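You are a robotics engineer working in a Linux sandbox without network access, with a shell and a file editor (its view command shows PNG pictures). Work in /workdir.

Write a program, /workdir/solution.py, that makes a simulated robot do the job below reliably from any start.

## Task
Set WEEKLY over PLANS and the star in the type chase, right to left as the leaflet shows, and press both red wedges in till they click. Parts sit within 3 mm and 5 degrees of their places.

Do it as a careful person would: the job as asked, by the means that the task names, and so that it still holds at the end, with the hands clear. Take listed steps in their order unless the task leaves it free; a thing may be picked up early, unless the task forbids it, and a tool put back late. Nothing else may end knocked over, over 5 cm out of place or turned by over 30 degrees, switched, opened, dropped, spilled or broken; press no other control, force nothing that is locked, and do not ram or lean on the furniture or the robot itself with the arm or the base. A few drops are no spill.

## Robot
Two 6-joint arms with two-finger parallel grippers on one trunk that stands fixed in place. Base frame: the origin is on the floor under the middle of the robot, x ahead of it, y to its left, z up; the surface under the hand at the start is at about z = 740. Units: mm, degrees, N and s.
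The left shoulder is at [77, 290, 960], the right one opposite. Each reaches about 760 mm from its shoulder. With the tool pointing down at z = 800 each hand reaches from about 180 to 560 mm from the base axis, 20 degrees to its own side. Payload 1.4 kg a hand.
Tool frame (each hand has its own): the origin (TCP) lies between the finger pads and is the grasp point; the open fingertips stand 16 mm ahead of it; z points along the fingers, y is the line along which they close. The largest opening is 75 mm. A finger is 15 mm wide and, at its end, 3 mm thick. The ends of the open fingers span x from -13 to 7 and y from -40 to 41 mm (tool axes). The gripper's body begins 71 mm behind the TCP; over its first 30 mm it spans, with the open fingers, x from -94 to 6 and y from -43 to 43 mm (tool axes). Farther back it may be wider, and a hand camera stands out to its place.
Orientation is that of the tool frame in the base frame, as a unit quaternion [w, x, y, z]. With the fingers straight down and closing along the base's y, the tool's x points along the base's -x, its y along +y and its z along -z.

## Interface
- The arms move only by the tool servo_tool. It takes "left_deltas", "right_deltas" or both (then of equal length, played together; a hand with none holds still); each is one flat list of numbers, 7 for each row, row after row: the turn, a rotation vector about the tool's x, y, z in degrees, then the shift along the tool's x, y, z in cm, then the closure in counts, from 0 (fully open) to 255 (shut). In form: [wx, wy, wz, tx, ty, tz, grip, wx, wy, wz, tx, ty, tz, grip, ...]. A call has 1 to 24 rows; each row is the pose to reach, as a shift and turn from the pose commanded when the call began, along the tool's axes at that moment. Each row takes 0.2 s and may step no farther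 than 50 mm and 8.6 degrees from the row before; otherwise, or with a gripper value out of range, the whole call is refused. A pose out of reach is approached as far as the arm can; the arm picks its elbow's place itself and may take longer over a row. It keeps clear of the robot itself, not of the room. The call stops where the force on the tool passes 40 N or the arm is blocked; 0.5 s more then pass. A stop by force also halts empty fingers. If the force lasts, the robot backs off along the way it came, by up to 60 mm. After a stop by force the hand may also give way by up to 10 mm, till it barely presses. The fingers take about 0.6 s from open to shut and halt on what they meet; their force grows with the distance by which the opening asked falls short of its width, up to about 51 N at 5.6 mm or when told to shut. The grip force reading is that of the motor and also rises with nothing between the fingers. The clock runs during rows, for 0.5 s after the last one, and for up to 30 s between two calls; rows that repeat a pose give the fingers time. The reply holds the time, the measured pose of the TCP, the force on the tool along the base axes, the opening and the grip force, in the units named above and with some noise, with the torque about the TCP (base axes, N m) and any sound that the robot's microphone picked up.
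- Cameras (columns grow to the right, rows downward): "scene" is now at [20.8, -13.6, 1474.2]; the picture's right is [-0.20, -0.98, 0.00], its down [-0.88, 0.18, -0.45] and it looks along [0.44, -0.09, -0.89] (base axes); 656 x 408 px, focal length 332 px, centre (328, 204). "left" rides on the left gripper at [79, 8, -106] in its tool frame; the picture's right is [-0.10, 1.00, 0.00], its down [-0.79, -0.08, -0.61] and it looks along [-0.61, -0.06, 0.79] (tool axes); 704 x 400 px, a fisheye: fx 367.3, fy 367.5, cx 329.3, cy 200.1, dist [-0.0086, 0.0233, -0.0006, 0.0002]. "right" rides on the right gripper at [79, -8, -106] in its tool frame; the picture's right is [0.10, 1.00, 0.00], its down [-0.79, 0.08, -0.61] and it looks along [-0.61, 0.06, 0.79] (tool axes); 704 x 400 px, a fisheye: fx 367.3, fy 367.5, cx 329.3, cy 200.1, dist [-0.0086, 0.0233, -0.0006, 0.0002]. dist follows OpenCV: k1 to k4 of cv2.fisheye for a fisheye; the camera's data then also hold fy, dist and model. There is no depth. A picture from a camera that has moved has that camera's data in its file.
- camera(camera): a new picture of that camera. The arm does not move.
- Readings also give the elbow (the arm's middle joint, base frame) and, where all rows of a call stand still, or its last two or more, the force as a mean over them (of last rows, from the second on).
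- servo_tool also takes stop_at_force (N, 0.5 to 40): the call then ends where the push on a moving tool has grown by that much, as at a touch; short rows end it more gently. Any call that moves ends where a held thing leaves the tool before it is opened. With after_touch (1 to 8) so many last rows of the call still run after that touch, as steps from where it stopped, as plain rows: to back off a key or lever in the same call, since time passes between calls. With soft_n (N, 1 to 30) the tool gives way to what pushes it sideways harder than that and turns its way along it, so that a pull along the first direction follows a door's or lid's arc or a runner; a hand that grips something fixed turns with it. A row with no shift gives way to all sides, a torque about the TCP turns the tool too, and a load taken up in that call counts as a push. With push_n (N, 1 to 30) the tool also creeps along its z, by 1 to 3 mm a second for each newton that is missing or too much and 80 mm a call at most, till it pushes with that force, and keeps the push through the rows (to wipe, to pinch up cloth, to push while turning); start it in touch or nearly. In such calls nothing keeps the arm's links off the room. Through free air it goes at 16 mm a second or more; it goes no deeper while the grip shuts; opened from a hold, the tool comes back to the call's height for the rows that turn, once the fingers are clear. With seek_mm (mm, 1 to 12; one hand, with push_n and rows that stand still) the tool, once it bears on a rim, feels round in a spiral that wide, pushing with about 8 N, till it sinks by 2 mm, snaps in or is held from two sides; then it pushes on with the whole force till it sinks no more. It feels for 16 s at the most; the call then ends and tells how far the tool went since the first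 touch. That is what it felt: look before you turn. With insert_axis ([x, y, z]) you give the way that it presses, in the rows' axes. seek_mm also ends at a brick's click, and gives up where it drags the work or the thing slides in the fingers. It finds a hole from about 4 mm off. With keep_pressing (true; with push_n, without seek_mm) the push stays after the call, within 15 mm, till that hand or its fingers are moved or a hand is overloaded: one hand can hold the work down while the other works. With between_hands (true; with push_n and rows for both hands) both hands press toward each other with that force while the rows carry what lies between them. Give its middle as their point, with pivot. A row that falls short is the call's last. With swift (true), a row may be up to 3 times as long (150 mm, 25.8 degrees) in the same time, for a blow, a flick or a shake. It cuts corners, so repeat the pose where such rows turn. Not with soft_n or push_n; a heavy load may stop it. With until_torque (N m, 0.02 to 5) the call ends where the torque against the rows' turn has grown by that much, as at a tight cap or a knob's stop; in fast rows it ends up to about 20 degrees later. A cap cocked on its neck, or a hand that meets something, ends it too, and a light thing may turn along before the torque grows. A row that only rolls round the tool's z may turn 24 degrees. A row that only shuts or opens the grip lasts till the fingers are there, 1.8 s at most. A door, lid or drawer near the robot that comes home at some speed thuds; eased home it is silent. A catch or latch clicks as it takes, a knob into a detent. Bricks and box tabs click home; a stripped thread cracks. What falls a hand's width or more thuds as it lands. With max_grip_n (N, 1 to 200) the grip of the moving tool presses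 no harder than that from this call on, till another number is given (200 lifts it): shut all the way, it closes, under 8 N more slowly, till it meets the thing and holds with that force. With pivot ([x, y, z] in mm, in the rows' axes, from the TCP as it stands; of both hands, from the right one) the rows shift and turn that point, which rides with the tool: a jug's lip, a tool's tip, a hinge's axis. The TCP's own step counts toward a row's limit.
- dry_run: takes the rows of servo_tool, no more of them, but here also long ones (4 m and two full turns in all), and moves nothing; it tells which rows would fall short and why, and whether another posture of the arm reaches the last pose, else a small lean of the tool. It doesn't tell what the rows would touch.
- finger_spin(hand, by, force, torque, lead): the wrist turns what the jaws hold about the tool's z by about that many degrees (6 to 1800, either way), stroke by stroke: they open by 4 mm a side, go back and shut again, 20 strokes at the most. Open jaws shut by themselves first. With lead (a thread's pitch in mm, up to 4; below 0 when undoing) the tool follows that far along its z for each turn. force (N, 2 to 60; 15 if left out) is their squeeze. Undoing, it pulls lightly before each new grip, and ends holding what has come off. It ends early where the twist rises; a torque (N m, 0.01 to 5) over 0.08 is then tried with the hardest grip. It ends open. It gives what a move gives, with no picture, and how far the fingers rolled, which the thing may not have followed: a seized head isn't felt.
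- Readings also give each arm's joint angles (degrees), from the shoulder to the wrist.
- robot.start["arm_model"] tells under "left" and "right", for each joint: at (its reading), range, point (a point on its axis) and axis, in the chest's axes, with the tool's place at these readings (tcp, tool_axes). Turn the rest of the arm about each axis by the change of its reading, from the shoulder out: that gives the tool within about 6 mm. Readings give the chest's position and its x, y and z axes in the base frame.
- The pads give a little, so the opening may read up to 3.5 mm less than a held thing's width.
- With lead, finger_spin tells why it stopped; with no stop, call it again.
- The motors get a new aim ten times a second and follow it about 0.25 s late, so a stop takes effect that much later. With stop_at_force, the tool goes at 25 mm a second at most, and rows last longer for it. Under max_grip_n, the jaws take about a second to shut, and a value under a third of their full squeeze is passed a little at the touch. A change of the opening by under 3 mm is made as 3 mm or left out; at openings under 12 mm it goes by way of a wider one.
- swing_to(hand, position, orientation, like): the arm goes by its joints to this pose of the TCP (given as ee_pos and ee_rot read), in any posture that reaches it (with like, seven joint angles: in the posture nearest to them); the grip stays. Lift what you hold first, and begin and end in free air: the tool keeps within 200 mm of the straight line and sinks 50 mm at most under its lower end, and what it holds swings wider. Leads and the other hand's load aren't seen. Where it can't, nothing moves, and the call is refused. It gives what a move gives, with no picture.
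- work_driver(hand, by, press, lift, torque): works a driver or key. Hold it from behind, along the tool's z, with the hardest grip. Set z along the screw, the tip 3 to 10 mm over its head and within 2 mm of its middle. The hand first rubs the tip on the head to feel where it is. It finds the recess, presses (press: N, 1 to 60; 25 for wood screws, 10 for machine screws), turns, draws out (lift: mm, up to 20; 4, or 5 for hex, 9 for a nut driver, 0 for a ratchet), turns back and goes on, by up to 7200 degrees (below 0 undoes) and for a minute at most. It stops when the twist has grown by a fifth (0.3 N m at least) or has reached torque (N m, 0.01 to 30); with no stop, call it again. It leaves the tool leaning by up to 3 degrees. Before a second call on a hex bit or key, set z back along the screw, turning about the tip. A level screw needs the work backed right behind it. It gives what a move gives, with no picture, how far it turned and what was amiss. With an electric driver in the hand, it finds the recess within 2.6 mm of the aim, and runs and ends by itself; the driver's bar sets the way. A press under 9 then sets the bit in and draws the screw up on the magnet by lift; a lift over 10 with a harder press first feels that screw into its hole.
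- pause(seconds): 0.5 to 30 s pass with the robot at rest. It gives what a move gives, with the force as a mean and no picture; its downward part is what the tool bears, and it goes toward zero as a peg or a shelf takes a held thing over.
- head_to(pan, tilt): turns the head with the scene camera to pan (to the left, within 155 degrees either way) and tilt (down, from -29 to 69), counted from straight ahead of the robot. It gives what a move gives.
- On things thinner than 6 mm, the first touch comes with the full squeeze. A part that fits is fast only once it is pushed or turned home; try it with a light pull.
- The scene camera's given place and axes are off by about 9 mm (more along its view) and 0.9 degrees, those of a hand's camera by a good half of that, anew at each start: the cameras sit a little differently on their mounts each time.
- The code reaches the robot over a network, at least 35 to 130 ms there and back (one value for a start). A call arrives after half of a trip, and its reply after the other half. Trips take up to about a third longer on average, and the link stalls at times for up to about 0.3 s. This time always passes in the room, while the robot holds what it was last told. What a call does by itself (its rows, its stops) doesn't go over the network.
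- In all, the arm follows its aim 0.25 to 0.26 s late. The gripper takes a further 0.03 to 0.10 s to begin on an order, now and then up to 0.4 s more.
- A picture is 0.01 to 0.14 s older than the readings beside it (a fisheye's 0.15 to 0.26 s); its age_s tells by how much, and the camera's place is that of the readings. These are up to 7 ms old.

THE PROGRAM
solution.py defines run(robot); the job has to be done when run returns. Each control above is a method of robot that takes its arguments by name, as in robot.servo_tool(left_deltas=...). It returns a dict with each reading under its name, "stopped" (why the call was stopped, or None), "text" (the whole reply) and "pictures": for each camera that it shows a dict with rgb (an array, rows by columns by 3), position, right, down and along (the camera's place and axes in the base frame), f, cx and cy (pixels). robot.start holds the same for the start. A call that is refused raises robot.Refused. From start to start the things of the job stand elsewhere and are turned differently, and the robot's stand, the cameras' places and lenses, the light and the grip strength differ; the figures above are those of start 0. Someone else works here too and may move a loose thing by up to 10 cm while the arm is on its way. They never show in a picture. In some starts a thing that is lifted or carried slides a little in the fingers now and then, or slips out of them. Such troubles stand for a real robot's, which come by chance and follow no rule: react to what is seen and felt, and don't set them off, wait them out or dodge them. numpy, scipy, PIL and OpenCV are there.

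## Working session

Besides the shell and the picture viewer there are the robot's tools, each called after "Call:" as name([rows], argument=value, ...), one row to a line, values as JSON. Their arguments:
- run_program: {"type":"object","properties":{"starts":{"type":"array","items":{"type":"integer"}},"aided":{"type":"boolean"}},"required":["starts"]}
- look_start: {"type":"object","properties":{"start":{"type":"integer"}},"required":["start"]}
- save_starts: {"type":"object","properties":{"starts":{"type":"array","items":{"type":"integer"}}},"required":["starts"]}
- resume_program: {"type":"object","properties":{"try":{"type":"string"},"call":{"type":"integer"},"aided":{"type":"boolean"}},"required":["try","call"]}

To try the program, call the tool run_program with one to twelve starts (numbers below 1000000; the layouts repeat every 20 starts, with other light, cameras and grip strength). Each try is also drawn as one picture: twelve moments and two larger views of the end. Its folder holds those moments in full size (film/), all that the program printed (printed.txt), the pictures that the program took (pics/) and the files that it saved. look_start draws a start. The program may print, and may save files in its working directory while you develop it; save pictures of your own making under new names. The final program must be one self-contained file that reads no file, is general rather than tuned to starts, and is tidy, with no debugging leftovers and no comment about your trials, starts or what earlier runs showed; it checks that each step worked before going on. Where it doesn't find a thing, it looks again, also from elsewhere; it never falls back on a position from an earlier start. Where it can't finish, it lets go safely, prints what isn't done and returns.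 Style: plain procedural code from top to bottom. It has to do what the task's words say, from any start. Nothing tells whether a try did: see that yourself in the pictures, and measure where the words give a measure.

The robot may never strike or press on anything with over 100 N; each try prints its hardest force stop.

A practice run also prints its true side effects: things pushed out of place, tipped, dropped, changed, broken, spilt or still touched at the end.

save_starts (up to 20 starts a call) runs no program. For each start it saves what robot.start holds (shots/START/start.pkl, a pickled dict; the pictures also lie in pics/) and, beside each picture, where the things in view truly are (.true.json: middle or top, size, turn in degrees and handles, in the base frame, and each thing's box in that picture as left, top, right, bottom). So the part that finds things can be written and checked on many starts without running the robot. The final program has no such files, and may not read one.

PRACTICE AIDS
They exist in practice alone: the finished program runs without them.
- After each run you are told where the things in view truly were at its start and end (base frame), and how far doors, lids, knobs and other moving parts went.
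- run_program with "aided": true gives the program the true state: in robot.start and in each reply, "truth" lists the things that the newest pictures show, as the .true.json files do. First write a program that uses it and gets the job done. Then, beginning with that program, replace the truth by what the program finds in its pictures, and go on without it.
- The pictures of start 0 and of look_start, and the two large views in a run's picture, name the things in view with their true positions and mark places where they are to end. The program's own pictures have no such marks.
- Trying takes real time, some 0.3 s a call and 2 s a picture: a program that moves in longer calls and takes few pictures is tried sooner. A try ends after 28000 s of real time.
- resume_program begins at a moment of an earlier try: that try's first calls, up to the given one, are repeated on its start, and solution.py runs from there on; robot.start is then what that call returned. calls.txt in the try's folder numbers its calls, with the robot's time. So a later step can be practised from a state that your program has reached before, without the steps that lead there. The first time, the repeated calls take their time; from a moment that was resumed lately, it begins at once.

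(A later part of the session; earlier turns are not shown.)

```bash
cd /workdir; cat src/p2.py
```

```text
# ---------------------------------------------------------------- the things

TABLE, TRAY = 740, 746
CELL = 4  # of the map of the table, whose rows run along x
MAP_X, MAP_Y = np.arange(140, 741, CELL), np.arange(-600, 601, CELL)
LEAFLET_LEAN = .3
CHASE_HALF, CHASE_HEIGHT = (89.1, 52), 20  # its frame: the middle of its top, x against the arrow
CHANNEL_END, CHANNEL_MIDDLE, CHANNEL_HALF, CHANNEL_DEPTH = 75.05, 26.05, 12.35, 10
LINES = {1: 'WEEKLY', -1: 'PLANS*'}
WEDGE, BLANK = 'wedge', 'blank'  # a blank is a block whose face is not uppermost
WIDTH = {'W': 28.9, 'E': 19.6, 'K': 22., 'L': 17.8, 'Y': 21.5, 'P': 19.7, 'A': 23., 'N': 24.4, 'S': 18., '*': 26.6,
         'M': 27., 'R': 22., 'T': 21., WEDGE: 18., BLANK: 21.}
RELIEF = 2  # how far a letter's face stands above its wood
# The letters' faces as they are seen from above, that is mirrored; a bar parts an outline from its hole.
FACES = {
    'W': '-8.4,-10 -3.1,-10 0,4.5 3.1,-10 8.4,-10 13.2,10 8.8,10 5.6,-5 2.5,10 -2.5,10 -5.6,-5 -8.8,10 -13.2,10',
    'E': '-8.1,-10 8.1,-10 8.1,10 -7.7,10 -7.7,6.4 3.8,6.4 3.8,2 -7,2 -7,-1.7 3.8,-1.7 3.8,-6.4 -8.1,-6.4',
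    'K': '5.2,-10 9.6,-10 9.6,10 5.2,10 5.2,.9 -3.4,10 -9,10 -.4,1.5 -9.6,-10 -4.3,-10 3.2,-.8 5.2,-3',
    'L': '-7.5,-10 7.5,-10 7.5,10 3,10 3,-6.5 -7.5,-6.5',
    'Y': '-2.3,-10 2.3,-10 2.3,-1.8 9.4,10 4.6,10 0,2 -4.6,10 -9.4,10 -2.3,-1.8',
    'P': '4.1,-10 8.4,-10 8.4,10 -1.4,10 -5.1,9.3 -7.9,7.3 -8.5,3.7 -7.8,.1 -5.1,-2.4 -1.6,-3.2 4.1,-3.2 | '
         '4.1,6.5 4.1,.5 -1.3,.5 -3.4,1.5 -3.9,3.6 -3.2,5.6 -1.2,6.5',
    'A': '-10.1,-10 -5.6,-10 -3.9,-4.9 3.9,-4.9 5.6,-10 10.1,-10 2.7,10 -2.7,10 | -2.8,-1.6 0,6.9 2.8,-1.6',
    'N': '-10.5,-10 -4.3,-10 5.8,4.7 5.8,-10 10.5,-10 10.5,10 4.3,10 -5.8,-4.7 -5.8,10 -10.5,10',
    'S': '-3.7,4.3 -2.4,6.4 -.2,6.9 1.9,6.3 2.5,5 2.2,2.7 .3,2.4 -5.8,.4 -7.5,-1.8 -7.6,-5.2 -6.9,-8 -3.8,-10 '
         '-.2,-10.3 3.5,-9.8 6.6,-7.9 7.7,-4.7 4.2,-3.9 2.5,-6.4 -.2,-6.9 -2.8,-6.5 -3.7,-4.8 -3.3,-2.5 -1.1,-2.1 '
         '4.9,-.1 6.8,2.3 6.8,5.3 5.9,8.1 3.2,9.9 -.2,10.2 -3.9,9.9 -6.5,8.1 -7.3,5',
    '*': '0,10.4 -2.9,2.9 -11,2.5 -4.7,-2.5 -6.8,-10.4 0,-5.9 6.8,-10.4 4.7,-2.5 11,2.5 2.9,2.9',
    'M': '-11.9,-10 -7.5,-10 -7.5,6.6 -2,-10 2,-10 7.5,6.6 7.5,-10 11.9,-10 11.9,10 5.1,10 0,-4.4 -5.1,10 -11.9,10',
    'R': '5,-10 9.4,-10 9.4,10 -2.1,10 -5.7,9.2 -8.1,7 -8.5,3.7 -7.6,.4 -4.5,-2 -9.4,-10 -4.4,-10 0,-2.6 5,-2.6 | '
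         '5,6.6 5,1.1 -1.7,1.1 -3.5,2.2 -3.9,3.8 -3.4,5.5 -1.7,6.6',
    'T': '-2.3,-10 2.3,-10 2.3,6.5 8.9,6.5 8.9,10 -8.9,10 -8.9,6.5 -2.3,6.5'}
OUTLINES = {name: [np.array([point.split(',') for point in loop.split()], float) for loop in text.split('|')]
            for name, text in FACES.items()}
TAPER = np.array([2.9, .6, 7.6])  # of the wedge's foot: by how much it narrows along x and y, and its height
CORNERS = np.array(list(itertools.product((-1, 1), repeat=3)))
# The right hand's fingers as its camera sees them (tool axes, y from each finger's inner face).
FINGER_CHAINS = [
    (-1, [(2.7, -25.1, -67.3), (4.6, -23.8, -49.3), (5.5, -7.4, -11.8), (5.1, -2.6, 16.8), (3.6, .15, 17.5),
          (-10, .64, 12), (-41.6, -1.06, -24.5)]),
    (-1, [(5.8, 9.1, -63.7), (5.5, 31.6, -63.5)]),
    (-1, [(1.6, 35.9, -63), (2.6, 35.5, -71.4)]),
    (1, [(-43.9, 1.8, -27.2), (-8, -.14, 14), (4.3, .43, 16.5), (5.4, 3.1, 16), (5.6, 7.8, -11.7),
         (5.7, 25.3, -54), (5.4, 25.5, -67.1)])]


def half_size(name):
    """A part's frame is at its middle, with x along its line and z out of its face."""
    return np.array([WIDTH[name] / 2, 12, 10.5 if name == WEDGE else 11.5])


def solid(name):
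    """The corners of a part's wood, or of the wedge."""
    half = half_size(name)
    points = CORNERS * half
    if name != WEDGE:
        return np.minimum(points, half - [0, 0, RELIEF])
    foot = points[points[:, 2] < 0]
    return np.vstack([points[points[:, 2] > 0], foot + TAPER * [0, 0, 1], foot - np.sign(foot) * TAPER * [1, 1, 0]])


def slot(name, line, index):
    """The place of a part in the chase's frame."""
    before = sum(WIDTH[letter] + .2 for letter in LINES[line][:index])
    x = CHANNEL_END - before - WIDTH[name] / 2 if name != WEDGE else -before / 2
    return shift(x, line * CHANNEL_MIDDLE, half_size(name)[2] - CHANNEL_DEPTH)


# ---------------------------------------------------------------- pictures

def camera_pose(picture):
    m = shift(*picture['position'])
    m[:3, :3] = Rotation.from_matrix(np.c_[picture['right'], picture['down'], picture['along']]).as_matrix()
    return m


def make_view(picture, camera):
    rgb = picture['rgb'].astype(np.float32)
    return SimpleNamespace(lens=picture, rgb=rgb, camera=camera, hidden=np.zeros(rgb.shape[:2], np.uint8),
                           light=cv2.GaussianBlur(((rgb + 4) / 120) ** 2.2, (0, 0), .7))


def look(hand):
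    """A picture from a hand's camera, with the camera's true pose and the fingers marked as hiding things."""
    arm = S.arms[hand]
    if not arm.still:
        take_readings(S.robot.pause(seconds=.6))
        arm.still = True
    picture = S.robot.camera(camera=hand)['pictures'][hand]
    arm.q = inverse(hand, camera_pose(picture) @ inv(arm.given_mount))
    view = make_view(picture, tool(hand) @ arm.mount)
    view.hand, view.q, view.tool, view.width = hand, link_angles(hand), tool(hand), arm.width
    hide_fingers(view, 2 if arm.calibrated else 16)
    return view


def project(view, points):
    """The pixels of points given in the base frame."""
    lens = view.lens
    x, y, z = np.moveaxis(place(inv(view.camera), points), -1, 0)
    if 'dist' in lens:
        r = np.hypot(x, y) + 1e-9
        angle = np.arctan2(r, z)
        scale = angle * np.polyval([*lens['dist'][::-1], 1], angle ** 2) / r
    else:
        scale = 1 / np.maximum(z, 1)
    return np.stack([lens['f'] * x * scale + lens['cx'], lens.get('fy', lens['f']) * y * scale + lens['cy']], -1)


def finger_chains(hand, width):
    chains = [np.array(chain) + [0, side * width / 2, 0] for side, chain in FINGER_CHAINS]
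    return chains if hand == 'right' else [chain[::-1] * [1, -1, 1] for chain in chains]


def hide_fingers(view, margin):
    chains = finger_chains(view.hand, view.width)
    for chain in (chains[0], chains[3]):
        outline = project(view, place(view.tool, chain))
        outline = np.vstack([outline, [outline[-1, 0], 500], [outline[0, 0], 500]]).astype(np.int32)
        cv2.fillPoly(view.hidden, [outline], 1)
        cv2.polylines(view.hidden, [outline], True, 1, 2 * margin)
    view.hidden[315:] = 1
    view.room = cv2.distanceTransform(np.pad(1 - view.hidden[1:-1, 1:-1], 1), cv2.DIST_L2, 3)  # to the nearest of those


def hidden_by(view, parts):
    """The view's hidden pixels together with those of the given parts (name, pose)."""
    hidden = view.hidden.copy()
    for name, m in parts:
        pixels = project(view, place(m, CORNERS * (half_size(name) + 1.5)))
        cv2.fillConvexPoly(hidden, cv2.convexHull(pixels.astype(np.int32)), 1)
    return hidden


def flatten(view, frame, half_x, half_y, scale):
    """The picture of the frame's xy plane as seen square on, with x to the right and y downward."""
    xs, ys = (np.arange(-round(half * scale), round(half * scale) + 1) / scale for half in (half_x, half_y))
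    x, y = np.meshgrid(xs, ys)
    pixels = project(view, place(frame, np.stack([x, y, 0 * x], -1))).astype(np.float32)
    rgb = cv2.remap(view.rgb, pixels, None, cv2.INTER_LINEAR, borderMode=cv2.BORDER_REPLICATE)
    return rgb, cv2.remap(view.hidden, pixels, None, cv2.INTER_NEAREST, borderValue=1) == 0


# ---------------------------------------------------------------- fitting models to edges

BRIGHT, WARM, RED, ANY = np.full(3, 1 / 3), np.array([.6, .4, 0]), np.array([.8, -.5, -.3]), np.zeros(3)


def edges(a, b, colour, step):
    """Points on the edges from a to b, as rows of point, direction and the colour that is stronger to their left."""
    length = norm(b - a, axis=1)
    span = np.maximum(length - 1.5, 0)
    count = np.maximum(1, np.round(span / step)).astype(int)
    edge = np.repeat(np.arange(len(a)), count)
    share = (np.arange(len(edge)) - (np.cumsum(count) - count)[edge] + .5) / count[edge] - .5
    along = unit(b - a)[edge]
    return np.c_[(a + b)[edge] / 2 + along * (share * span[edge])[:, None], along, np.tile(colour, (len(edge), 1))]


def loop_edges(loop, z, eye):
    """The ends of a level outline's edges, and how far the eye lies to the right of each."""
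    a = np.c_[np.asarray(loop, float), np.full(len(loop), float(z))]
    b = np.roll(a, -1, 0)
    return a, b, np.cross(eye - a, unit(b - a))[:, 2]


def rectangle(x, y, half_x, half_y):
    return np.array([(-1, -1), (1, -1), (1, 1), (-1, 1)]) * [half_x, half_y] + [x, y]


ARROW = np.array([(24.1, 0), (36.3, -6.05), (36.3, -2), (66.3, -2), (66.3, 2), (36.3, 2), (36.3, 6.05)])
MARKS = [rectangle(-81.95, line * CHANNEL_MIDDLE, 5.15, 9.05) for line in LINES]


def chase_model(view, eye):
    a, b, facing = loop_edges(rectangle(0, 0, *CHASE_HALF), 0, eye)
    far, near, foot = facing < -3, facing > .14 * eye[2], np.array([0, 0, CHASE_HEIGHT])
    rows = [edges(a[far], b[far], ANY, 3), edges(a[near], b[near], BRIGHT, 3),
            edges(a[near] - foot, b[near] - foot, -WARM, 6), edges(*loop_edges(ARROW, 0, eye)[:2], WARM, 1.5)]
    for line, mark in zip(LINES, MARKS):
        rows.append(edges(*loop_edges(mark, 0, eye)[:2], RED, 1.5))
        for z, bevel, colour, step in (0, .3, BRIGHT, 3), (-CHANNEL_DEPTH, 0, -BRIGHT, 6):
            outline = rectangle(0, line * CHANNEL_MIDDLE, CHANNEL_END + bevel, CHANNEL_HALF + bevel)
            a, b, facing = loop_edges(outline[::-1], z, eye)
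            rows.append(edges(a[facing > .14 * eye[2]], b[facing > .14 * eye[2]], colour, step))
    return np.vstack(rows)


def silhouette(points, eye, colour, step=1.5):
    ahead = unit(points.mean(0) - eye)
    right = unit(np.cross(ahead, np.eye(3)[abs(ahead).argmin()]))
    rays = (points - eye) / ((points - eye) @ ahead)[:, None]
    flat = np.c_[rays @ right, rays @ np.cross(right, ahead)].astype(np.float32)
    a = points[cv2.convexHull(flat * 100, returnPoints=False).ravel()]
    return edges(a, np.roll(a, -1, 0), colour, step)


def part_model(name, up=(0, 0, 1)):
    """The edges of a part whose side with the normal up is uppermost."""
    points, top = solid(name), half_size(name)[2]
    axis = np.abs(up).argmax()
    up = np.eye(3)[axis] * np.sign(up[axis])
    roof = points[points @ up > (points @ up).max() - 4.5]
    across = np.roll(up, 1)
    roof = roof[np.arctan2((roof - roof.mean(0)) @ np.cross(up, across), (roof - roof.mean(0)) @ across).argsort()]

    def model(view, eye):
        rows = [silhouette(points, eye, ANY, 2.)]
        if name not in OUTLINES or up[2] < 1:
            a, b = roof, np.roll(roof, -1, 0)
            near = np.cross(eye - a, unit(b - a)) @ up > .2 * norm(eye)
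            rows.append(edges(a[near], b[near], BRIGHT, 1.5))
        for loop in OUTLINES.get(name, []) if eye[2] - top > .25 * norm(eye) else []:
            a, b, facing = loop_edges(loop, top, eye)
            wall = np.outer(facing > 0, [0, 0, RELIEF])
            rows.append(edges(a - wall, b - wall, -WARM, 1.2))
        return np.vstack(rows)
    return model


def find_edges(view, m, rows, reach, hidden):
    """Looks across each model point for its edge: pixel, normal, offset of the edge, weight, and whether in view."""
    points, colour = place(m, rows[:, :3]), rows[:, 6:]
    pixels = project(view, points)
    along = unit(project(view, place(m, rows[:, :3] + .2 * rows[:, 3:6])) - pixels)
    normal = np.c_[-along[:, 1], along[:, 0]]
    offsets = np.arange(-reach - 1.5, reach + 1.6, .5)
    grid = pixels[:, None] + offsets[:, None] * normal[:, None]
    profile = sum(cv2.remap(view.light, (grid + k * along[:, None]).astype(np.float32), None, cv2.INTER_LINEAR,
                            borderMode=cv2.BORDER_REPLICATE) for k in (-1, 0, 1)) / 3
    fall, offsets = profile[:, :-2] - profile[:, 2:], offsets[1:-1]
    grey = fall.mean(2)
    step = np.where(colour.any(1)[:, None], (fall * colour[:, None]).sum(2),
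                    np.hypot(grey, 1.5 * norm(fall - grey[..., None], axis=2)))
    strength = step * 2.5 / (cv2.blur(profile.mean(2), (9, 1))[:, 1:-1] + .01) ** .77
    peak = (step[:, 1:-1] >= step[:, :-2]) & (step[:, 1:-1] > step[:, 2:])
    merit = np.where(peak, strength[:, 1:-1], 0) * np.exp(-(offsets[1:-1] / reach) ** 2)
    i, k = np.arange(len(rows)), merit.argmax(1) + 1
    before, at, after = step[i, k - 1], step[i, k], step[i, k + 1]
    found = offsets[k] + np.clip(.25 * (before - after) / np.minimum(before - 2 * at + after, -1e-6), -.5, .5)
    size = np.array(hidden.shape[::-1])
    column, row = np.clip(np.round(pixels), 0, size - 1).astype(int).T
    seen = ((pixels > 4) & (pixels < size - 5)).all(1) & (hidden[row, column] == 0)
    weight = np.clip(strength[i, k] * np.where(colour.any(1), 3.3, 2.2) - .5, 0, 1) * seen
    return pixels, normal, found, weight * (merit.max(1) > 0), seen


def fit(views, guess, model, sigma, reaches=(5, 3, 2, 2), covers=()):
    """Moves a model from its guessed pose onto the edges in the views; sigma is how far off the guess may be.

    The result holds the pose, the share of the visible model that lies on edges, and how many points do.
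    """
    v, prior = np.zeros(6), np.diag(1 / np.square(np.array(sigma, float)))
    hidden = [hidden_by(view, covers) for view in views]
    for reach in reaches:
        m, parts = guess @ pose(v), []
        for view, mask in zip(views, hidden):
            rows = model(view, (inv(m) @ view.camera)[:3, 3])
            pixels, normal, found, weight, seen = find_edges(view, m, rows, reach, mask)
            rates = [((project(view, place(guess @ pose(v + .05 * e), rows[:, :3])) - pixels) * normal).sum(1) / .05
                     for e in np.eye(6)]
            parts.append((np.stack(rates, 1), found, weight, seen))
        rates, found, weight, seen = (np.concatenate(column) for column in zip(*parts))
        change = np.zeros(6)
        for k in range(8):
            trust = weight / (1 + ((found - rates @ change) / max(.6, reach * .6 * .7 ** k)) ** 2) ** 2
            weighted = rates.T * trust * 2
            change = np.linalg.solve(weighted @ rates + prior, weighted @ found - prior @ v)
        v = v + change
    return SimpleNamespace(pose=guess @ pose(v), share=trust.sum() / max(seen.sum(), 1), points=trust.sum(),
                           seen=seen.mean(), spread=np.sqrt(np.diag(inv(weighted @ rates + prior))))


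# ---------------------------------------------------------------- finding the chase

def drawn(polygons, frame, half, scale):
    """A square picture of level polygons, given in the frame, in the layout that flatten has."""
    size = 2 * round(half * scale) + 1
    image = np.zeros((size * 4, size * 4), np.uint8)
    loops = [place(frame, np.c_[p, np.zeros(len(p))])[:, :2] * scale * 4 + size * 2 - .5 for p in polygons]
    cv2.fillPoly(image, [np.round(p * 16).astype(np.int32) for p in loops], 255, shift=4)
    return cv2.resize(image, (size, size), interpolation=cv2.INTER_AREA).astype(np.float32) / 255


def colour_ratios(rgb):
    """How warm (red over blue) and how red (red over green) the pixels are, as logarithms."""
    level = np.log(rgb + 6)
    return level[..., 0] - level[..., 2], level[..., 0] - level[..., 1]


def chase_guesses(view, centre, radius, count=3):
    """The likeliest poses of the chase around a point: a grey frame on the warmer table, with two red marks."""
    scale, half = .25, 116
    frame = shift(centre[0], centre[1], TABLE + CHASE_HEIGHT)
    rgb, seen = flatten(view, frame, radius + half, radius + half, 2 * scale)
    warm, red = colour_ratios(cv2.GaussianBlur(rgb, (0, 0), 1)[::2, ::2])
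    seen, grey = seen[::2, ::2], warm + .3 * np.log(rgb[::2, ::2].mean(2) + 6)
    if seen.sum() < 500:
        return []
    low, high = np.percentile(grey[seen], [8, 75])
    grey = (np.clip((high + low - 2 * grey) / (high - low + .01), -1, 1) * seen).astype(np.float32)
    red = (np.clip((red - np.median(red[seen]) - .2) / .4, 0, 1) * seen).astype(np.float32)
    outline, found = rectangle(0, 0, *CHASE_HALF), []
    channels = [rectangle(0, line * CHANNEL_MIDDLE, CHANNEL_END, CHANNEL_HALF) for line in LINES]
    for yaw in range(0, 360, 5):
        m = turn(2, yaw)
        body, marks = drawn([outline] + channels + MARKS, m, half, scale), drawn(MARKS, m, half, scale)
        ring = drawn([rectangle(0, 0, 103, 66), rectangle(0, 0, 91, 54)], m, half, scale)
        score = (cv2.matchTemplate(grey, body / body.sum() - ring / ring.sum(), cv2.TM_CCORR)
                 + cv2.matchTemplate(red, marks / marks.sum(), cv2.TM_CCORR))
        _, best, _, at = cv2.minMaxLoc(score)
        x, y = (np.array(at) - (score.shape[0] - 1) / 2) / scale
        found.append((best, frame @ shift(x, y, 0) @ m))
    guesses = []
    for _, m in sorted(found, key=lambda f: -f[0]):
        if len(guesses) < count and all(apart(m, g) > 25 or m[:2, 0] @ g[:2, 0] < .95 for g in guesses):
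            guesses.append(m)
    return guesses
```

```bash
cd /workdir; cat src/p3.py
```

```text
# ---------------------------------------------------------------- looking and calibrating

CLEAR = 815  # the TCP's height when it travels over the work
LOOSE_CHASE = (.3, .3, 10, 20, 20, 2)  # how far off the chase's guessed pose may be


def rise(hand, height=CLEAR):
    here = tool(hand)
    if here[2, 3] < height - 6:
        glide(hand, [raised(here, height - here[2, 3])], hold=0)


def go(hand, goal):
    """Goes up, over and to a pose, once the other hand is out of the way."""
    for other in SIDE:
        if other != hand:
            park(other)
    S.arms[hand].parked = False
    rise(hand)
    travel(hand, goal)


def park(hand):
    if not S.arms[hand].parked:
        rise(hand, CLEAR + 30)
        here = tool(hand)
        if here[2, 3] < 890:
            travel(hand, shift(340, 290 * SIDE[hand], 890) @ DOWN)
        travel(hand, shift(255, 490 * SIDE[hand], 930) @ turn(2, 40 * SIDE[hand]) @ DOWN)
        S.arms[hand].parked = True


def viewpoint(hand, target, distance, roll=0, lean=0, off_axis=20):
    """An easy pose, near the wished roll and lean, from which the camera sees the target above the fingers."""
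    x, y = target[:2] - shoulder(hand)[:2, 3]
    seen_at = S.arms[hand].mount[:3, 3] + distance * turn(1, -off_axis)[:3, 2]
    options = []
    for r, n in itertools.product(range(-105, 106, 15), (-36, -24, -12, 0, 12, 24)):
        m = shift(*target) @ turn(2, np.degrees(np.arctan2(y, x)) + r) @ DOWN @ turn(1, n) @ shift(*-seen_at)
        m[2, 3] = max(m[2, 3], CLEAR - 10)
        options.append((strain(hand, m) + abs(r - roll) / 25 + abs(n - lean) / 12, m))
    cost, m = min(options, key=lambda option: option[0])
    return m if cost < 15 else None


def set_parts():
    """The parts that have been set, with their poses."""
    return [(name, S.chase @ m) for name, m in S.set.values()]


def fit_chase(view, guess, sigma=LOOSE_CHASE, reaches=(7, 4, 3, 2), held=()):
    covers = [(name, guess @ m) for name, m in S.set.values()] + list(held)
    found = fit([view], guess, chase_model, sigma, reaches, covers)
    return found if found.share > .42 and found.points > 45 else None


def search_chase(view, centre, radius, sigma=LOOSE_CHASE, reaches=(7, 4, 3, 2)):
    fits = [fit_chase(view, guess, sigma, reaches) for guess in chase_guesses(view, centre, radius)]
    return max(filter(None, fits), key=lambda found: found.points, default=None)


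def level(m, z):
    """The pose set level at that height."""
    return shift(m[0, 3], m[1, 3], z) @ turn(2, np.degrees(np.arctan2(m[1, 0], m[0, 0])))


def overview():
    picture = S.robot.camera(camera='scene')['pictures']['scene']
    return make_view(picture, camera_pose(picture))


def spot_chase():
    """Finds the chase roughly with the head's camera, with both hands out of the way."""
    for hand in SIDE:
        park(hand)
    for pan, tilt in (0, 63), (20, 56), (-20, 56):
        S.robot.head_to(pan=pan, tilt=tilt)
        found = search_chase(overview(), (400, 0), 260, (1, 1, 5, 10, 10, 5), (3, 2, 2))
        if found:
            S.chase = level(found.pose, TABLE + CHASE_HEIGHT)
            return
    raise RuntimeError('the chase is not to be seen')


def calibrate_mount(hand, views):
    """Finds where the camera sits on the hand from the outline of the fingers."""
    arm = S.arms[hand]
    to_camera = inv(arm.given_mount)
    views = [SimpleNamespace(lens=v.lens, light=v.light, width=v.width, camera=np.eye(4), hidden=0 * v.hidden)
             for v in views]

    def model(view, _):
        chains = [place(to_camera, chain) for chain in finger_chains(hand, view.width)]
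        return edges(np.vstack([c[:-1] for c in chains]), np.vstack([c[1:] for c in chains]), BRIGHT, 2.5)

    rough = max((fit(views[:3], shift(x, y, 0), model, (.1, .1, .1, 5, 5, 7), (14, 8, 4, 3))
                 for x, y in itertools.product((-5, 0, 5), repeat=2)), key=lambda found: found.points)
    arm.mount = arm.given_mount @ inv(fit(views, rough.pose, model, (.3, .3, .3, 4, 4, 6), (3, 2, 2)).pose)


def solve_arm(hand, sightings):
    """Fits the arm's errors to sightings of the chase (joint angles, chase as the camera saw it).

    Returns the worst misfit, in mm.
    """
    arm = S.arms[hand]
    usual = np.r_[.15, .9, 0, 0, 0, 0, 0, -.95, 0, 0, 0, 0, np.zeros(9)]
    freedom = np.r_[.3, .5, .5, 4, 2.5, 3, .2, .4, .1, 30, 30, 30, [.25] * 3, [.7 if arm.calibrated else 5] * 3,
                    20, 50, 50]
    middle = np.array([0, 20, 5, -25, 0, 0.])  # about here the TCP is read where it truly is

    def chase(x):
        return S.chase @ turn(2, x[18]) @ shift(x[19], x[20], 0)

    def misfits(x):
        return np.array([twist(inv(chase(x)) @ true_tool(hand, q, x) @ arm.mount @ pose(x[12:18]) @ seen)
                         for q, seen in sightings]) / [.17, .17, .17, .5, .5, .5]

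    def residuals(x):
        drift = (true_tool(hand, middle, x) - forward(hand, middle))[:3, 3]
        return np.r_[misfits(x).ravel(), (x - usual) / freedom, drift / 3]

    x = least_squares(residuals, np.r_[arm.error, np.zeros(9)], x_scale=freedom, max_nfev=12).x
    worst = abs(misfits(x)).max() / 2
    arm.error, arm.base_inverse, S.chase = x[:12], inv(base_error(hand, x)), chase(x)
    if arm.calibrated:
        arm.mount = arm.mount @ pose(x[12:18])
    return worst


def table_colour(view, chase):
    """Samples of the table's colour from around the chase."""
    rgb, seen = flatten(view, raised(chase, -CHASE_HEIGHT), 125, 88, .25)
    seen[5:-5, 5:-5] = False
    return rgb[seen]


def calibrate(hand):
    """Looks at the chase from all round and works out where the hand and its camera truly are."""
    arm = S.arms[hand]
    for _ in range(3):
        views, sightings, colours, arm.calibrated, arm.mount = [], [], [], False, arm.given_mount
        for roll, lean, distance, width in ((0, 0, 280, 75), (-50, 12, 250, 75), (-100, -12, 220, 50),
                                            (-30, -24, 220, 75), (20, 12, 200, 50), (55, -24, 230, 75),
                                            (100, 0, 210, 75), (0, -12, 200, 34)):
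            goal = viewpoint(hand, S.chase[:3, 3], distance, roll * SIDE[hand], lean)
            if goal is None:
                continue
            arm.grip = grip_count(width)
            go(hand, goal)
            views.append(look(hand))
            found = search_chase(views[-1], S.chase[:2, 3], 130, (6, 6, 10, 20, 20, 20), (14, 10, 7, 4, 3, 2, 2))
            if found:
                sightings.append((views[-1].q, inv(views[-1].camera) @ found.pose))
                solve_arm(hand, sightings)
                colours.append(table_colour(views[-1], found.pose))
        if len(sightings) >= 4:
            calibrate_mount(hand, views)
            arm.calibrated, arm.table = True, np.median(np.vstack(colours), axis=0)
            worst = solve_arm(hand, sightings)
            arm.open_view = make_view(views[0].lens, tool(hand) @ arm.mount)
            arm.open_view.hand, arm.open_view.tool, arm.open_view.width = hand, tool(hand), 75
            hide_fingers(arm.open_view, 2)
            note('cal', hand, len(sightings), worst, arm.error, twist(inv(arm.given_mount) @ arm.mount), twist(S.chase))
            if worst < 3:
                return
        arm.error, arm.base_inverse = np.zeros(12), np.eye(4)
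        spot_chase()
    raise RuntimeError(f'the {hand} arm could not be calibrated against the chase')


def start_up(robot):
    S.robot, S.arms, S.set, S.parts, S.clicked = robot, {}, {}, [], False
    S.votes = np.zeros((len(MAP_Y), len(MAP_X), 3), int)
    S.back = S.paper = np.full(len(MAP_Y), 1e3)
    for hand in SIDE:
        here = read_pose(robot.start, hand)
        mount = inv(here) @ camera_pose(robot.start['pictures'][hand])
        S.arms[hand] = SimpleNamespace(aim=inverse(hand, here), grip=0, error=np.zeros(12), base_inverse=np.eye(4),
                                       given_mount=mount, mount=mount, calibrated=False, parked=False, lost=False,
                                       still=True, stopped_at=None)
    take_readings(robot.start)
    for hand in SIDE:
        find_command(hand)
    spot_chase()
    find_leaflet()
    calibrate('left')
    by_left = S.chase
    calibrate('right')
    if apart(by_left, S.chase) < 22 and by_left[:3, 0] @ S.chase[:3, 0] > .999:  # one frame for both arms
        arm = S.arms['right']
        arm.base_inverse = arm.base_inverse @ S.chase @ inv(by_left)
        arm.error[6:] = twist(inv(shoulder('right')) @ inv(arm.base_inverse) @ shoulder('right'))
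        S.chase = by_left
```

```bash
cd /workdir; cat src/p4.py
```

```text
# ---------------------------------------------------------------- the map of the table

def tints(view, rgb):
    """How much warmer and redder than the table the pixels are."""
    return np.subtract(colour_ratios(rgb), np.reshape(colour_ratios(S.arms[view.hand].table), (2, 1, 1)))


def map_table(view):
    """Adds the view's votes to the map: bare table, bare tray or the leaflet's paper."""
    hidden = hidden_by(view, set_parts())
    outline = project(view, place(S.chase, CORNERS * [94, 57, 12] - [0, 0, 10]))
    cv2.fillConvexPoly(hidden, cv2.convexHull(outline.astype(np.int32)), 1)
    soft = SimpleNamespace(lens=view.lens, camera=view.camera, hidden=hidden,
                           rgb=cv2.GaussianBlur(view.rgb, (0, 0), 1.3))
    rgb, seen = flatten(soft, shift(MAP_X.mean(), 0, TABLE + 1), np.ptp(MAP_X) / 2, MAP_Y[-1], 1 / CELL)
    x, y, z = view.camera[:3, 3]
    near = np.ones((3, 3))
    seen = cv2.erode(np.uint8(seen & (np.hypot(MAP_X - x, MAP_Y[:, None] - y) < 1.7 * (z - TABLE))), near) > 0
    (warm, red), light = tints(view, rgb), np.log(rgb.mean(2) + 6)
    even = seen & (cv2.morphologyEx(light, cv2.MORPH_GRADIENT, near) < .14)
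    table = even & (abs(warm) < .09) & (abs(red) < .06)
    if table.sum() > 150:
        light, grey = light - np.median(light[table]), abs(red - .3 * warm) < .09
        S.votes += np.dstack([table & (light > -.45), even & grey & (warm < -.2) & (abs(light + 1) < .5),
                              seen & grey & (warm < -.13) & (light > -.25)])
        find_leaflet()


def mapped(kind):
    return (S.votes.argmax(2) == kind) & S.votes.any(2)


def find_leaflet():
    """Where the leaflet's foot is in each row of the map, and how far the hands may go there."""
    paper = mapped(2) & (MAP_X > S.chase[0, 3] + 50) & (abs(MAP_Y - S.chase[1, 3]) < 330)[:, None]
    paper = cv2.morphologyEx(np.uint8(paper), cv2.MORPH_OPEN, np.ones((7, 2))) > 0
    bare = cv2.morphologyEx(np.uint8(mapped(0)), cv2.MORPH_OPEN, np.ones((3, 3))) > 0
    foot = np.where(paper.any(1), MAP_X[paper.argmax(1)] - CELL, 1e3)
    unseen = np.where(abs(MAP_Y - S.chase[1, 3]) < 280, S.chase[0, 3] + 120, 700)
    back = np.where(paper.any(1), foot, np.maximum(unseen, (bare * MAP_X).max(1)))
    S.paper, S.back = (minimum_filter1d(median_filter(edge, 7), 9) for edge in (foot, back))


def on_leaflet(point):
    return point[0] > np.interp(point[1], MAP_Y, S.paper)


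def floors(point):
    """The heights at which a thing may rest at this point, the likeliest first."""
    x, y, _ = abs(place(inv(S.chase), point))
    top = TABLE + CHASE_HEIGHT
    if x < CHASE_HALF[0] and y < CHASE_HALF[1]:
        return [top - CHANNEL_DEPTH, top] if abs(y - CHANNEL_MIDDLE) < 9 else [top]
    weight = np.outer(np.exp(-((MAP_Y - point[1]) / 17) ** 2), np.exp(-((MAP_X - point[0]) / 17) ** 2))
    return [TRAY, TABLE] if weight[mapped(1)].sum() > weight[mapped(0)].sum() else [TABLE, TRAY]


def free_spots():
    """Level places with room for a part and the fingers, those in the middle first."""
    spots = []
    for kind, z in (0, TABLE), (1, TRAY):
        bare = cv2.morphologyEx(np.uint8(mapped(kind)), cv2.MORPH_CLOSE, np.ones((2, 2)))
        rows, columns = np.nonzero(cv2.distanceTransform(bare, cv2.DIST_L2, 3) * CELL > (30, 24)[kind])
        spots.append(np.c_[MAP_X[columns], MAP_Y[rows], np.full(len(rows), z)])
    spots = np.vstack(spots).astype(float)
    off_chase = norm(np.maximum(abs(place(inv(S.chase), spots)[:, :2]) - CHASE_HALF, 0), axis=1)
    spots = spots[(off_chase > 34) & (spots[:, 0] > 230) & (spots[:, 0] < np.interp(spots[:, 1], MAP_Y, S.back) - 50)]
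    for part in S.parts:
        spots = spots[norm(spots[:, :2] - part.pose[:2, 3], axis=1) > 50]
    spots, chosen = spots[norm((spots[:, :2] - [380, 0]) * [.7, 1], axis=1).argsort()], []
    while len(spots) and len(chosen) < 36:
        chosen.append(spots[0])
        spots = spots[norm(spots - spots[0], axis=1) > 28 + abs(spots[0, 1]) / 6]
    return chosen


# ---------------------------------------------------------------- finding the parts

STAMPS = {name: -drawn(loops, np.eye(4), 15, 1.25)[5:-5, 19 - int(WIDTH[name] * .62):20 + int(WIDTH[name] * .62)]
          for name, loops in OUTLINES.items()}
SIDES_UP = [turn(0, 0), turn(0, 90), turn(0, -90), turn(1, 90), turn(1, -90), turn(0, 180)]
TURNS = [turn(2, yaw) @ side for side in SIDES_UP for yaw in (0, 90, 180, 270)]  # all the ways a box can rest


def well_seen(view, points, margin=19):
    """Whether a part at each of the points would be seen whole, and steeply enough to be read."""
    pixels, sight = project(view, points), view.camera[:3, 3] - points
    column, row = np.clip(np.round(pixels), 0, np.array(view.hidden.shape[::-1]) - 1).astype(int).T
    distance = norm(sight, axis=-1)
    return ((view.room[row, column] * distance / view.lens['f'] > margin) & (sight[..., 2] > .65 * distance)
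            & (distance < 400))


def blobs(view):
    """The places where something has the size and colour of a loose part, and whether it is red."""
    scale, eye = .7, view.camera[:3, 3]
    frame, reach = shift(eye[0], eye[1], TABLE + 17), round(.15 * (eye[2] - TABLE)) * 10
    rgb, seen = flatten(SimpleNamespace(**{**vars(view), 'hidden': hidden_by(view, set_parts())}), frame, reach,
                        reach, scale)
    warm, red = tints(view, cv2.GaussianBlur(rgb, (0, 0), .7))
    disc, found = cv2.getStructuringElement(cv2.MORPH_ELLIPSE, (7, 7)), []
    for is_red, mask, least in (True, red > .6, 6.8), (False, warm > .3, 8), (False, warm > .13, 8):
        mask = cv2.morphologyEx(np.uint8(mask & seen & (is_red | (red < .6))), cv2.MORPH_CLOSE, disc)
        depth = cv2.GaussianBlur(cv2.distanceTransform(mask, cv2.DIST_L2, 3) / scale, (0, 0), 1.5)
        peaks = (depth == cv2.dilate(depth, np.ones((15, 15)))) & (depth > least) & (depth < 21)
        core = np.argwhere(depth > least - 1)
        for peak in sorted(np.argwhere(peaks), key=lambda peak: -depth[tuple(peak)]):
            near = core[norm(core - peak, axis=1) < 19 * scale]
            row, column = np.average(near, 0, depth[tuple(near.T)] - least + 1)
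            point = place(frame, [column / scale - reach, row / scale - reach, 0])
            if all(norm(point - other) > 15 for other, _ in found):
                found.append((point, is_red))
    return found


def read_face(view, centre):
    """Matches the letters' faces with the picture around a point: (match, name, pose of the face), best first."""
    frame = shift(*centre)
    rgb, _ = flatten(view, frame, 40, 40, 1.25)
    patch = np.log(np.maximum(rgb[..., 0] - .6 * rgb[..., 2], 0) + 8)
    found = []
    for yaw in range(0, 360, 10):
        turned = cv2.warpAffine(patch, cv2.getRotationMatrix2D((50, 50), yaw, 1), (101, 101))[18:-18, 18:-18]
        for name, stamp in STAMPS.items():
            match = cv2.matchTemplate(turned, stamp, cv2.TM_CCOEFF_NORMED)
            _, best, _, at = cv2.minMaxLoc(match)
            found.append((best, name, yaw, (np.array(at) - (np.array(match.shape[::-1]) - 1) / 2) / 1.25))
    found.sort(key=lambda f: -f[0])
    chosen = []
    for best, name, yaw, at in found[:40]:
        m = frame @ turn(2, yaw) @ shift(*at, 0)
        if best > found[0][0] - .13 and all(name != other or m[:2, 0] @ o[:2, 0] < .85 for _, other, o in chosen):
            chosen.append((best, name, m))
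    return chosen[:5]


def reach_down(name, m):
    """How far a part that is turned as in m reaches below its middle."""
    return abs(m[2, :3]) @ half_size(name)


def rest_on(view, name, m, floor):
    """The part's pose, moved along the line of sight till the part rests on the floor."""
    sight = view.camera[:3, 3] - m[:3, 3]
    return shift(*sight * (floor + reach_down(name, m) - m[2, 3]) / sight[2]) @ m


def fit_part(view, name, guess, sigma=(.5, .5, 10, 5, 5, 1.5), reaches=(5, 3, 2, 2), covers=(), axes=np.eye(4)):
    """Fits a part; sigma goes by the given axes: three turns, then three shifts."""
    frame = shift(*guess[:3, 3] - axes[:3, 3]) @ axes
    turned, model = inv(frame) @ guess, part_model(name, guess[2, :3])

    def turned_model(_, eye):
        rows = model(view, place(inv(turned), eye))
        return np.c_[place(turned, rows[:, :3]), place(turned, rows[:, 3:6]), rows[:, 6:]]

    found = fit([view], frame, turned_model, sigma, reaches, covers)
    found.name, found.pose, found.score = name, found.pose @ turned, found.share
    found.sure, found.askew, found.distance = False, False, norm(view.camera[:3, 3] - guess[:3, 3])
    return found


def best(fits):
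    return max(fits, key=lambda found: found.score, default=None)


def read_letter(view, point):
    """The upright letter at this point, if there is one."""
    fits, levels = [], floors(point)
    for match, name, face in read_face(view, [point[0], point[1], levels[0] + 23]):
        for floor in levels if match > .6 else []:
            sight = view.camera[:3, 3] - face[:3, 3]
            guess = shift(*sight * (floor - levels[0]) / sight[2]) @ face @ shift(0, 0, -half_size(name)[2])
            fits.append(fit_part(view, name, guess, reaches=(4, 3, 2, 2)))
            fits[-1].score += match - .05 * (floor != levels[0])
    found = best(fits)
    if found and found.score > 1.1 and found.share > .36:
        found.sure = True
        return found


def rough_box(view, name, point, steps=(0,)):
    """The rough pose of a wedge or a blank block at this point, or so many mm beside it."""
    reach = 8 if norm(view.camera[:3, 3] - point) < 260 else 5
    guesses = [rest_on(view, name, shift(*point + [x, y, 0]) @ turn(2, yaw), floors(point)[0])
               for x in steps for y in steps for yaw in range(0, 180 if name == WEDGE else 90, 30)]
    return best(fit_part(view, name, guess, (.5, .5, 20, 8, 8, 1), (reach, 5, 3, 2, 2)) for guess in guesses)


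def take_stock(view):
    """Brings the map and the list of loose parts up to date with a view."""
    map_table(view)
    for point, red in blobs(view):
        if on_leaflet(point) or not well_seen(view, point, 13):
            continue
        part = rough_box(view, WEDGE, point) if red else read_letter(view, point) or rough_box(view, BLANK, point)
        if not well_seen(view, part.pose[:3, 3], 15) or part.name == BLANK and part.share < .36:
            continue
        twins = [old for old in S.parts if apart(old.pose, part.pose) < 16]
        if not any(outranks(old, part) for old in twins):
            S.parts = [old for old in S.parts if not any(old is twin for twin in twins)] + [part]
    S.parts = [part for part in S.parts if not on_leaflet(part.pose[:3, 3])]


def outranks(old, new):
    """Whether an earlier sighting at the same place is the better one."""
    if (old.name == WEDGE) != (new.name == WEDGE):
        return old.name == WEDGE and new.name == BLANK
    if old.sure != new.sure:
        return old.sure and old.distance < 1.3 * new.distance
    if old.name != new.name:
        return old.score - old.distance / 1500 > new.score - new.distance / 1500
    return old.distance < .8 * new.distance


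def forget(part):
    S.parts = [other for other in S.parts if other is not part]


def survey(done, centre=(400, 0), radius=1e3):
    """Looks over the table around a point, from as few places as will do, until done() holds."""
    cells = np.array([(x, y, TABLE + 20.) for x in range(180, 660, 24) for y in range(-552, 553, 24)])
    cells = cells[norm(cells[:, :2] - centre, axis=1) < radius]
    cells = cells[norm(cells[:, :2] - centre, axis=1).argsort()]
    options = []
    for hand, arm in S.arms.items():
        for x, y in itertools.product(range(220, 640, 80), range(-80, 520, 80)):
            target = np.array([x, y * SIDE[hand], TABLE + 20.])
            for roll, distance in ((0, 330), (90, 270), (-90, 270)) if norm(target[:2] - centre) < radius + 60 else ():
                goal = viewpoint(hand, target, distance, roll, 12 * (roll == 0), 22)
                if goal is not None:
                    view = SimpleNamespace(**{**vars(arm.open_view), 'camera': goal @ arm.mount})
                    options.append((hand, goal, well_seen(view, cells, 24)))
    worth = np.linspace(1, .4, len(cells))
    while options and not done():
        worth[cells[:, 0] > np.interp(cells[:, 1], MAP_Y, S.paper) - 10] = 0
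        gains = [worth[covered].sum() * (.5 if S.arms[hand].parked else 1) for hand, _, covered in options]
        if max(gains) < .8:
            break
        hand, goal, _ = options.pop(int(np.argmax(gains)))
        if strain(hand, goal) < 10:
            S.arms[hand].grip = 0
            go(hand, goal)
            view = look(hand)
            take_stock(view)
            worth[well_seen(view, cells)] = 0
            note('survey', hand, goal[:3, 3], max(gains), ' '.join(p.name for p in S.parts))


def ink_match(view, name, m):
    """How well the dark places on a lying block agree with where its letter would be in this pose."""
    half, eye = half_size(name), place(inv(m), view.camera[:3, 3])
    grid = np.array(list(itertools.product(np.linspace(-.7, .7, 7), repeat=2)))

    def red(points):
        return cv2.remap(view.rgb, project(view, place(m, points))[None].astype(np.float32), None, 1)[0, :, 0]

    def side(normal):
        return (normal * .85 + grid @ np.eye(3)[normal == 0]) * half

    sides = [normal for normal in np.vstack([np.eye(3), -np.eye(3)]) if normal[2] < 1 and normal @ unit(eye) > .3]
    bright = np.median(red(side(m[2, :3].round())))
    match = -sum(np.clip(2.5 - 10 * red(side(normal)) / bright, 0, 1).mean() for normal in sides)
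    ink = np.argwhere(drawn(OUTLINES[name], np.eye(4), 15, 1) > .95) - 15
    ink = np.c_[ink[:, ::-1], np.full(len(ink), half[2] - .5)]
    if unit(eye)[2] < .2:  # then only what stands out beyond the wood shows
        wood = cv2.convexHull(project(view, place(m, solid(name))).astype(np.float32))
        ink = ink[[cv2.pointPolygonTest(wood, pixel.tolist(), True) < -1 for pixel in project(view, place(m, ink))]]
    if len(ink):
        match += (np.clip(2.6 - 7 * red(ink) / bright, 0, 1).mean() - .35) * min(1, len(ink) / 12)
    return match


def inspect(part, name):
    """Works out from close by, and from several sides, how a wedge or a block with no face in sight lies."""
    point, poses, scores, count = part.pose[:3, 3], [], 0, 0
    forget(part)
    for roll in 0, 100, -100:
        goals = {hand: viewpoint(hand, point, 190, roll, -12, 23) for hand in SIDE}
        hands = [hand for hand in SIDE if goals[hand] is not None]
        if not hands:
            continue
        hand = min(hands, key=lambda h: strain(h, goals[h]) + 2 * S.arms[h].parked - SIDE[h] * point[1] / 100)
        S.arms[hand].grip = 0
        go(hand, goals[hand])
        view = look(hand)
        if not poses:
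            near = [p for p, red in blobs(view) if red == (name == WEDGE) and norm((p - point)[:2]) < 22]
            if not near or name != WEDGE and read_letter(view, near[0]):
                take_stock(view)
                return
            box = rough_box(view, WEDGE if name == WEDGE else BLANK, near[0], (-7, 0, 7))
            point, tops = box.pose[:3, 3], TURNS[4 * (name != WEDGE):]
            poses = [rest_on(view, name, level(box.pose, point[2]) @ m, floor) for floor in floors(point) for m in tops]
            scores = np.array([-.04 * (i >= len(tops)) - .03 * (m[2, 2] < -.5) for i, m in enumerate(poses)])
            fits = first = [fit_part(view, name, m, (.5, .5, 8, 3, 3, 1.5)) for m in poses]
            poses = [found.pose for found in first]
        else:
            likeliest = poses[scores.argmax()]
            moved = best(fit_part(view, name, shift(x, y, 0) @ likeliest, (.5, .5, 3, 3, 3, 2))
                         for x, y in itertools.product((-4, 0, 4), repeat=2)).pose[:3, 3] - likeliest[:3, 3]
            fits = [fit_part(view, name, shift(*moved) @ m, (.5, .5, 3, 2, 2, 1.5), (4, 3, 2, 2)) for m in poses]
        inks = [0 if name == WEDGE else .6 * ink_match(view, name, found.pose) for found in fits]
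        scores, count = scores + [found.share for found in fits] + inks, count + 1
        upright = np.array([m[2, 2] > .5 for m in poses])
        note('inspect', name, hand, [(float(round(scores[i], 2)), poses[i][2, :3].round().astype(int).tolist(), int(np.degrees(np.arctan2(*poses[i][1::-1, 2]))), float(round(inks[i], 2))) for i in np.argsort(-scores)[:8]])
        if name == WEDGE and scores[upright].max() > max(.6, scores[~upright].max() + .12):
            break
    if count:
        found = first[scores.argmax()]
        found.sure, found.askew = True, scores.max() < .35 * count
        S.parts.append(found)
```

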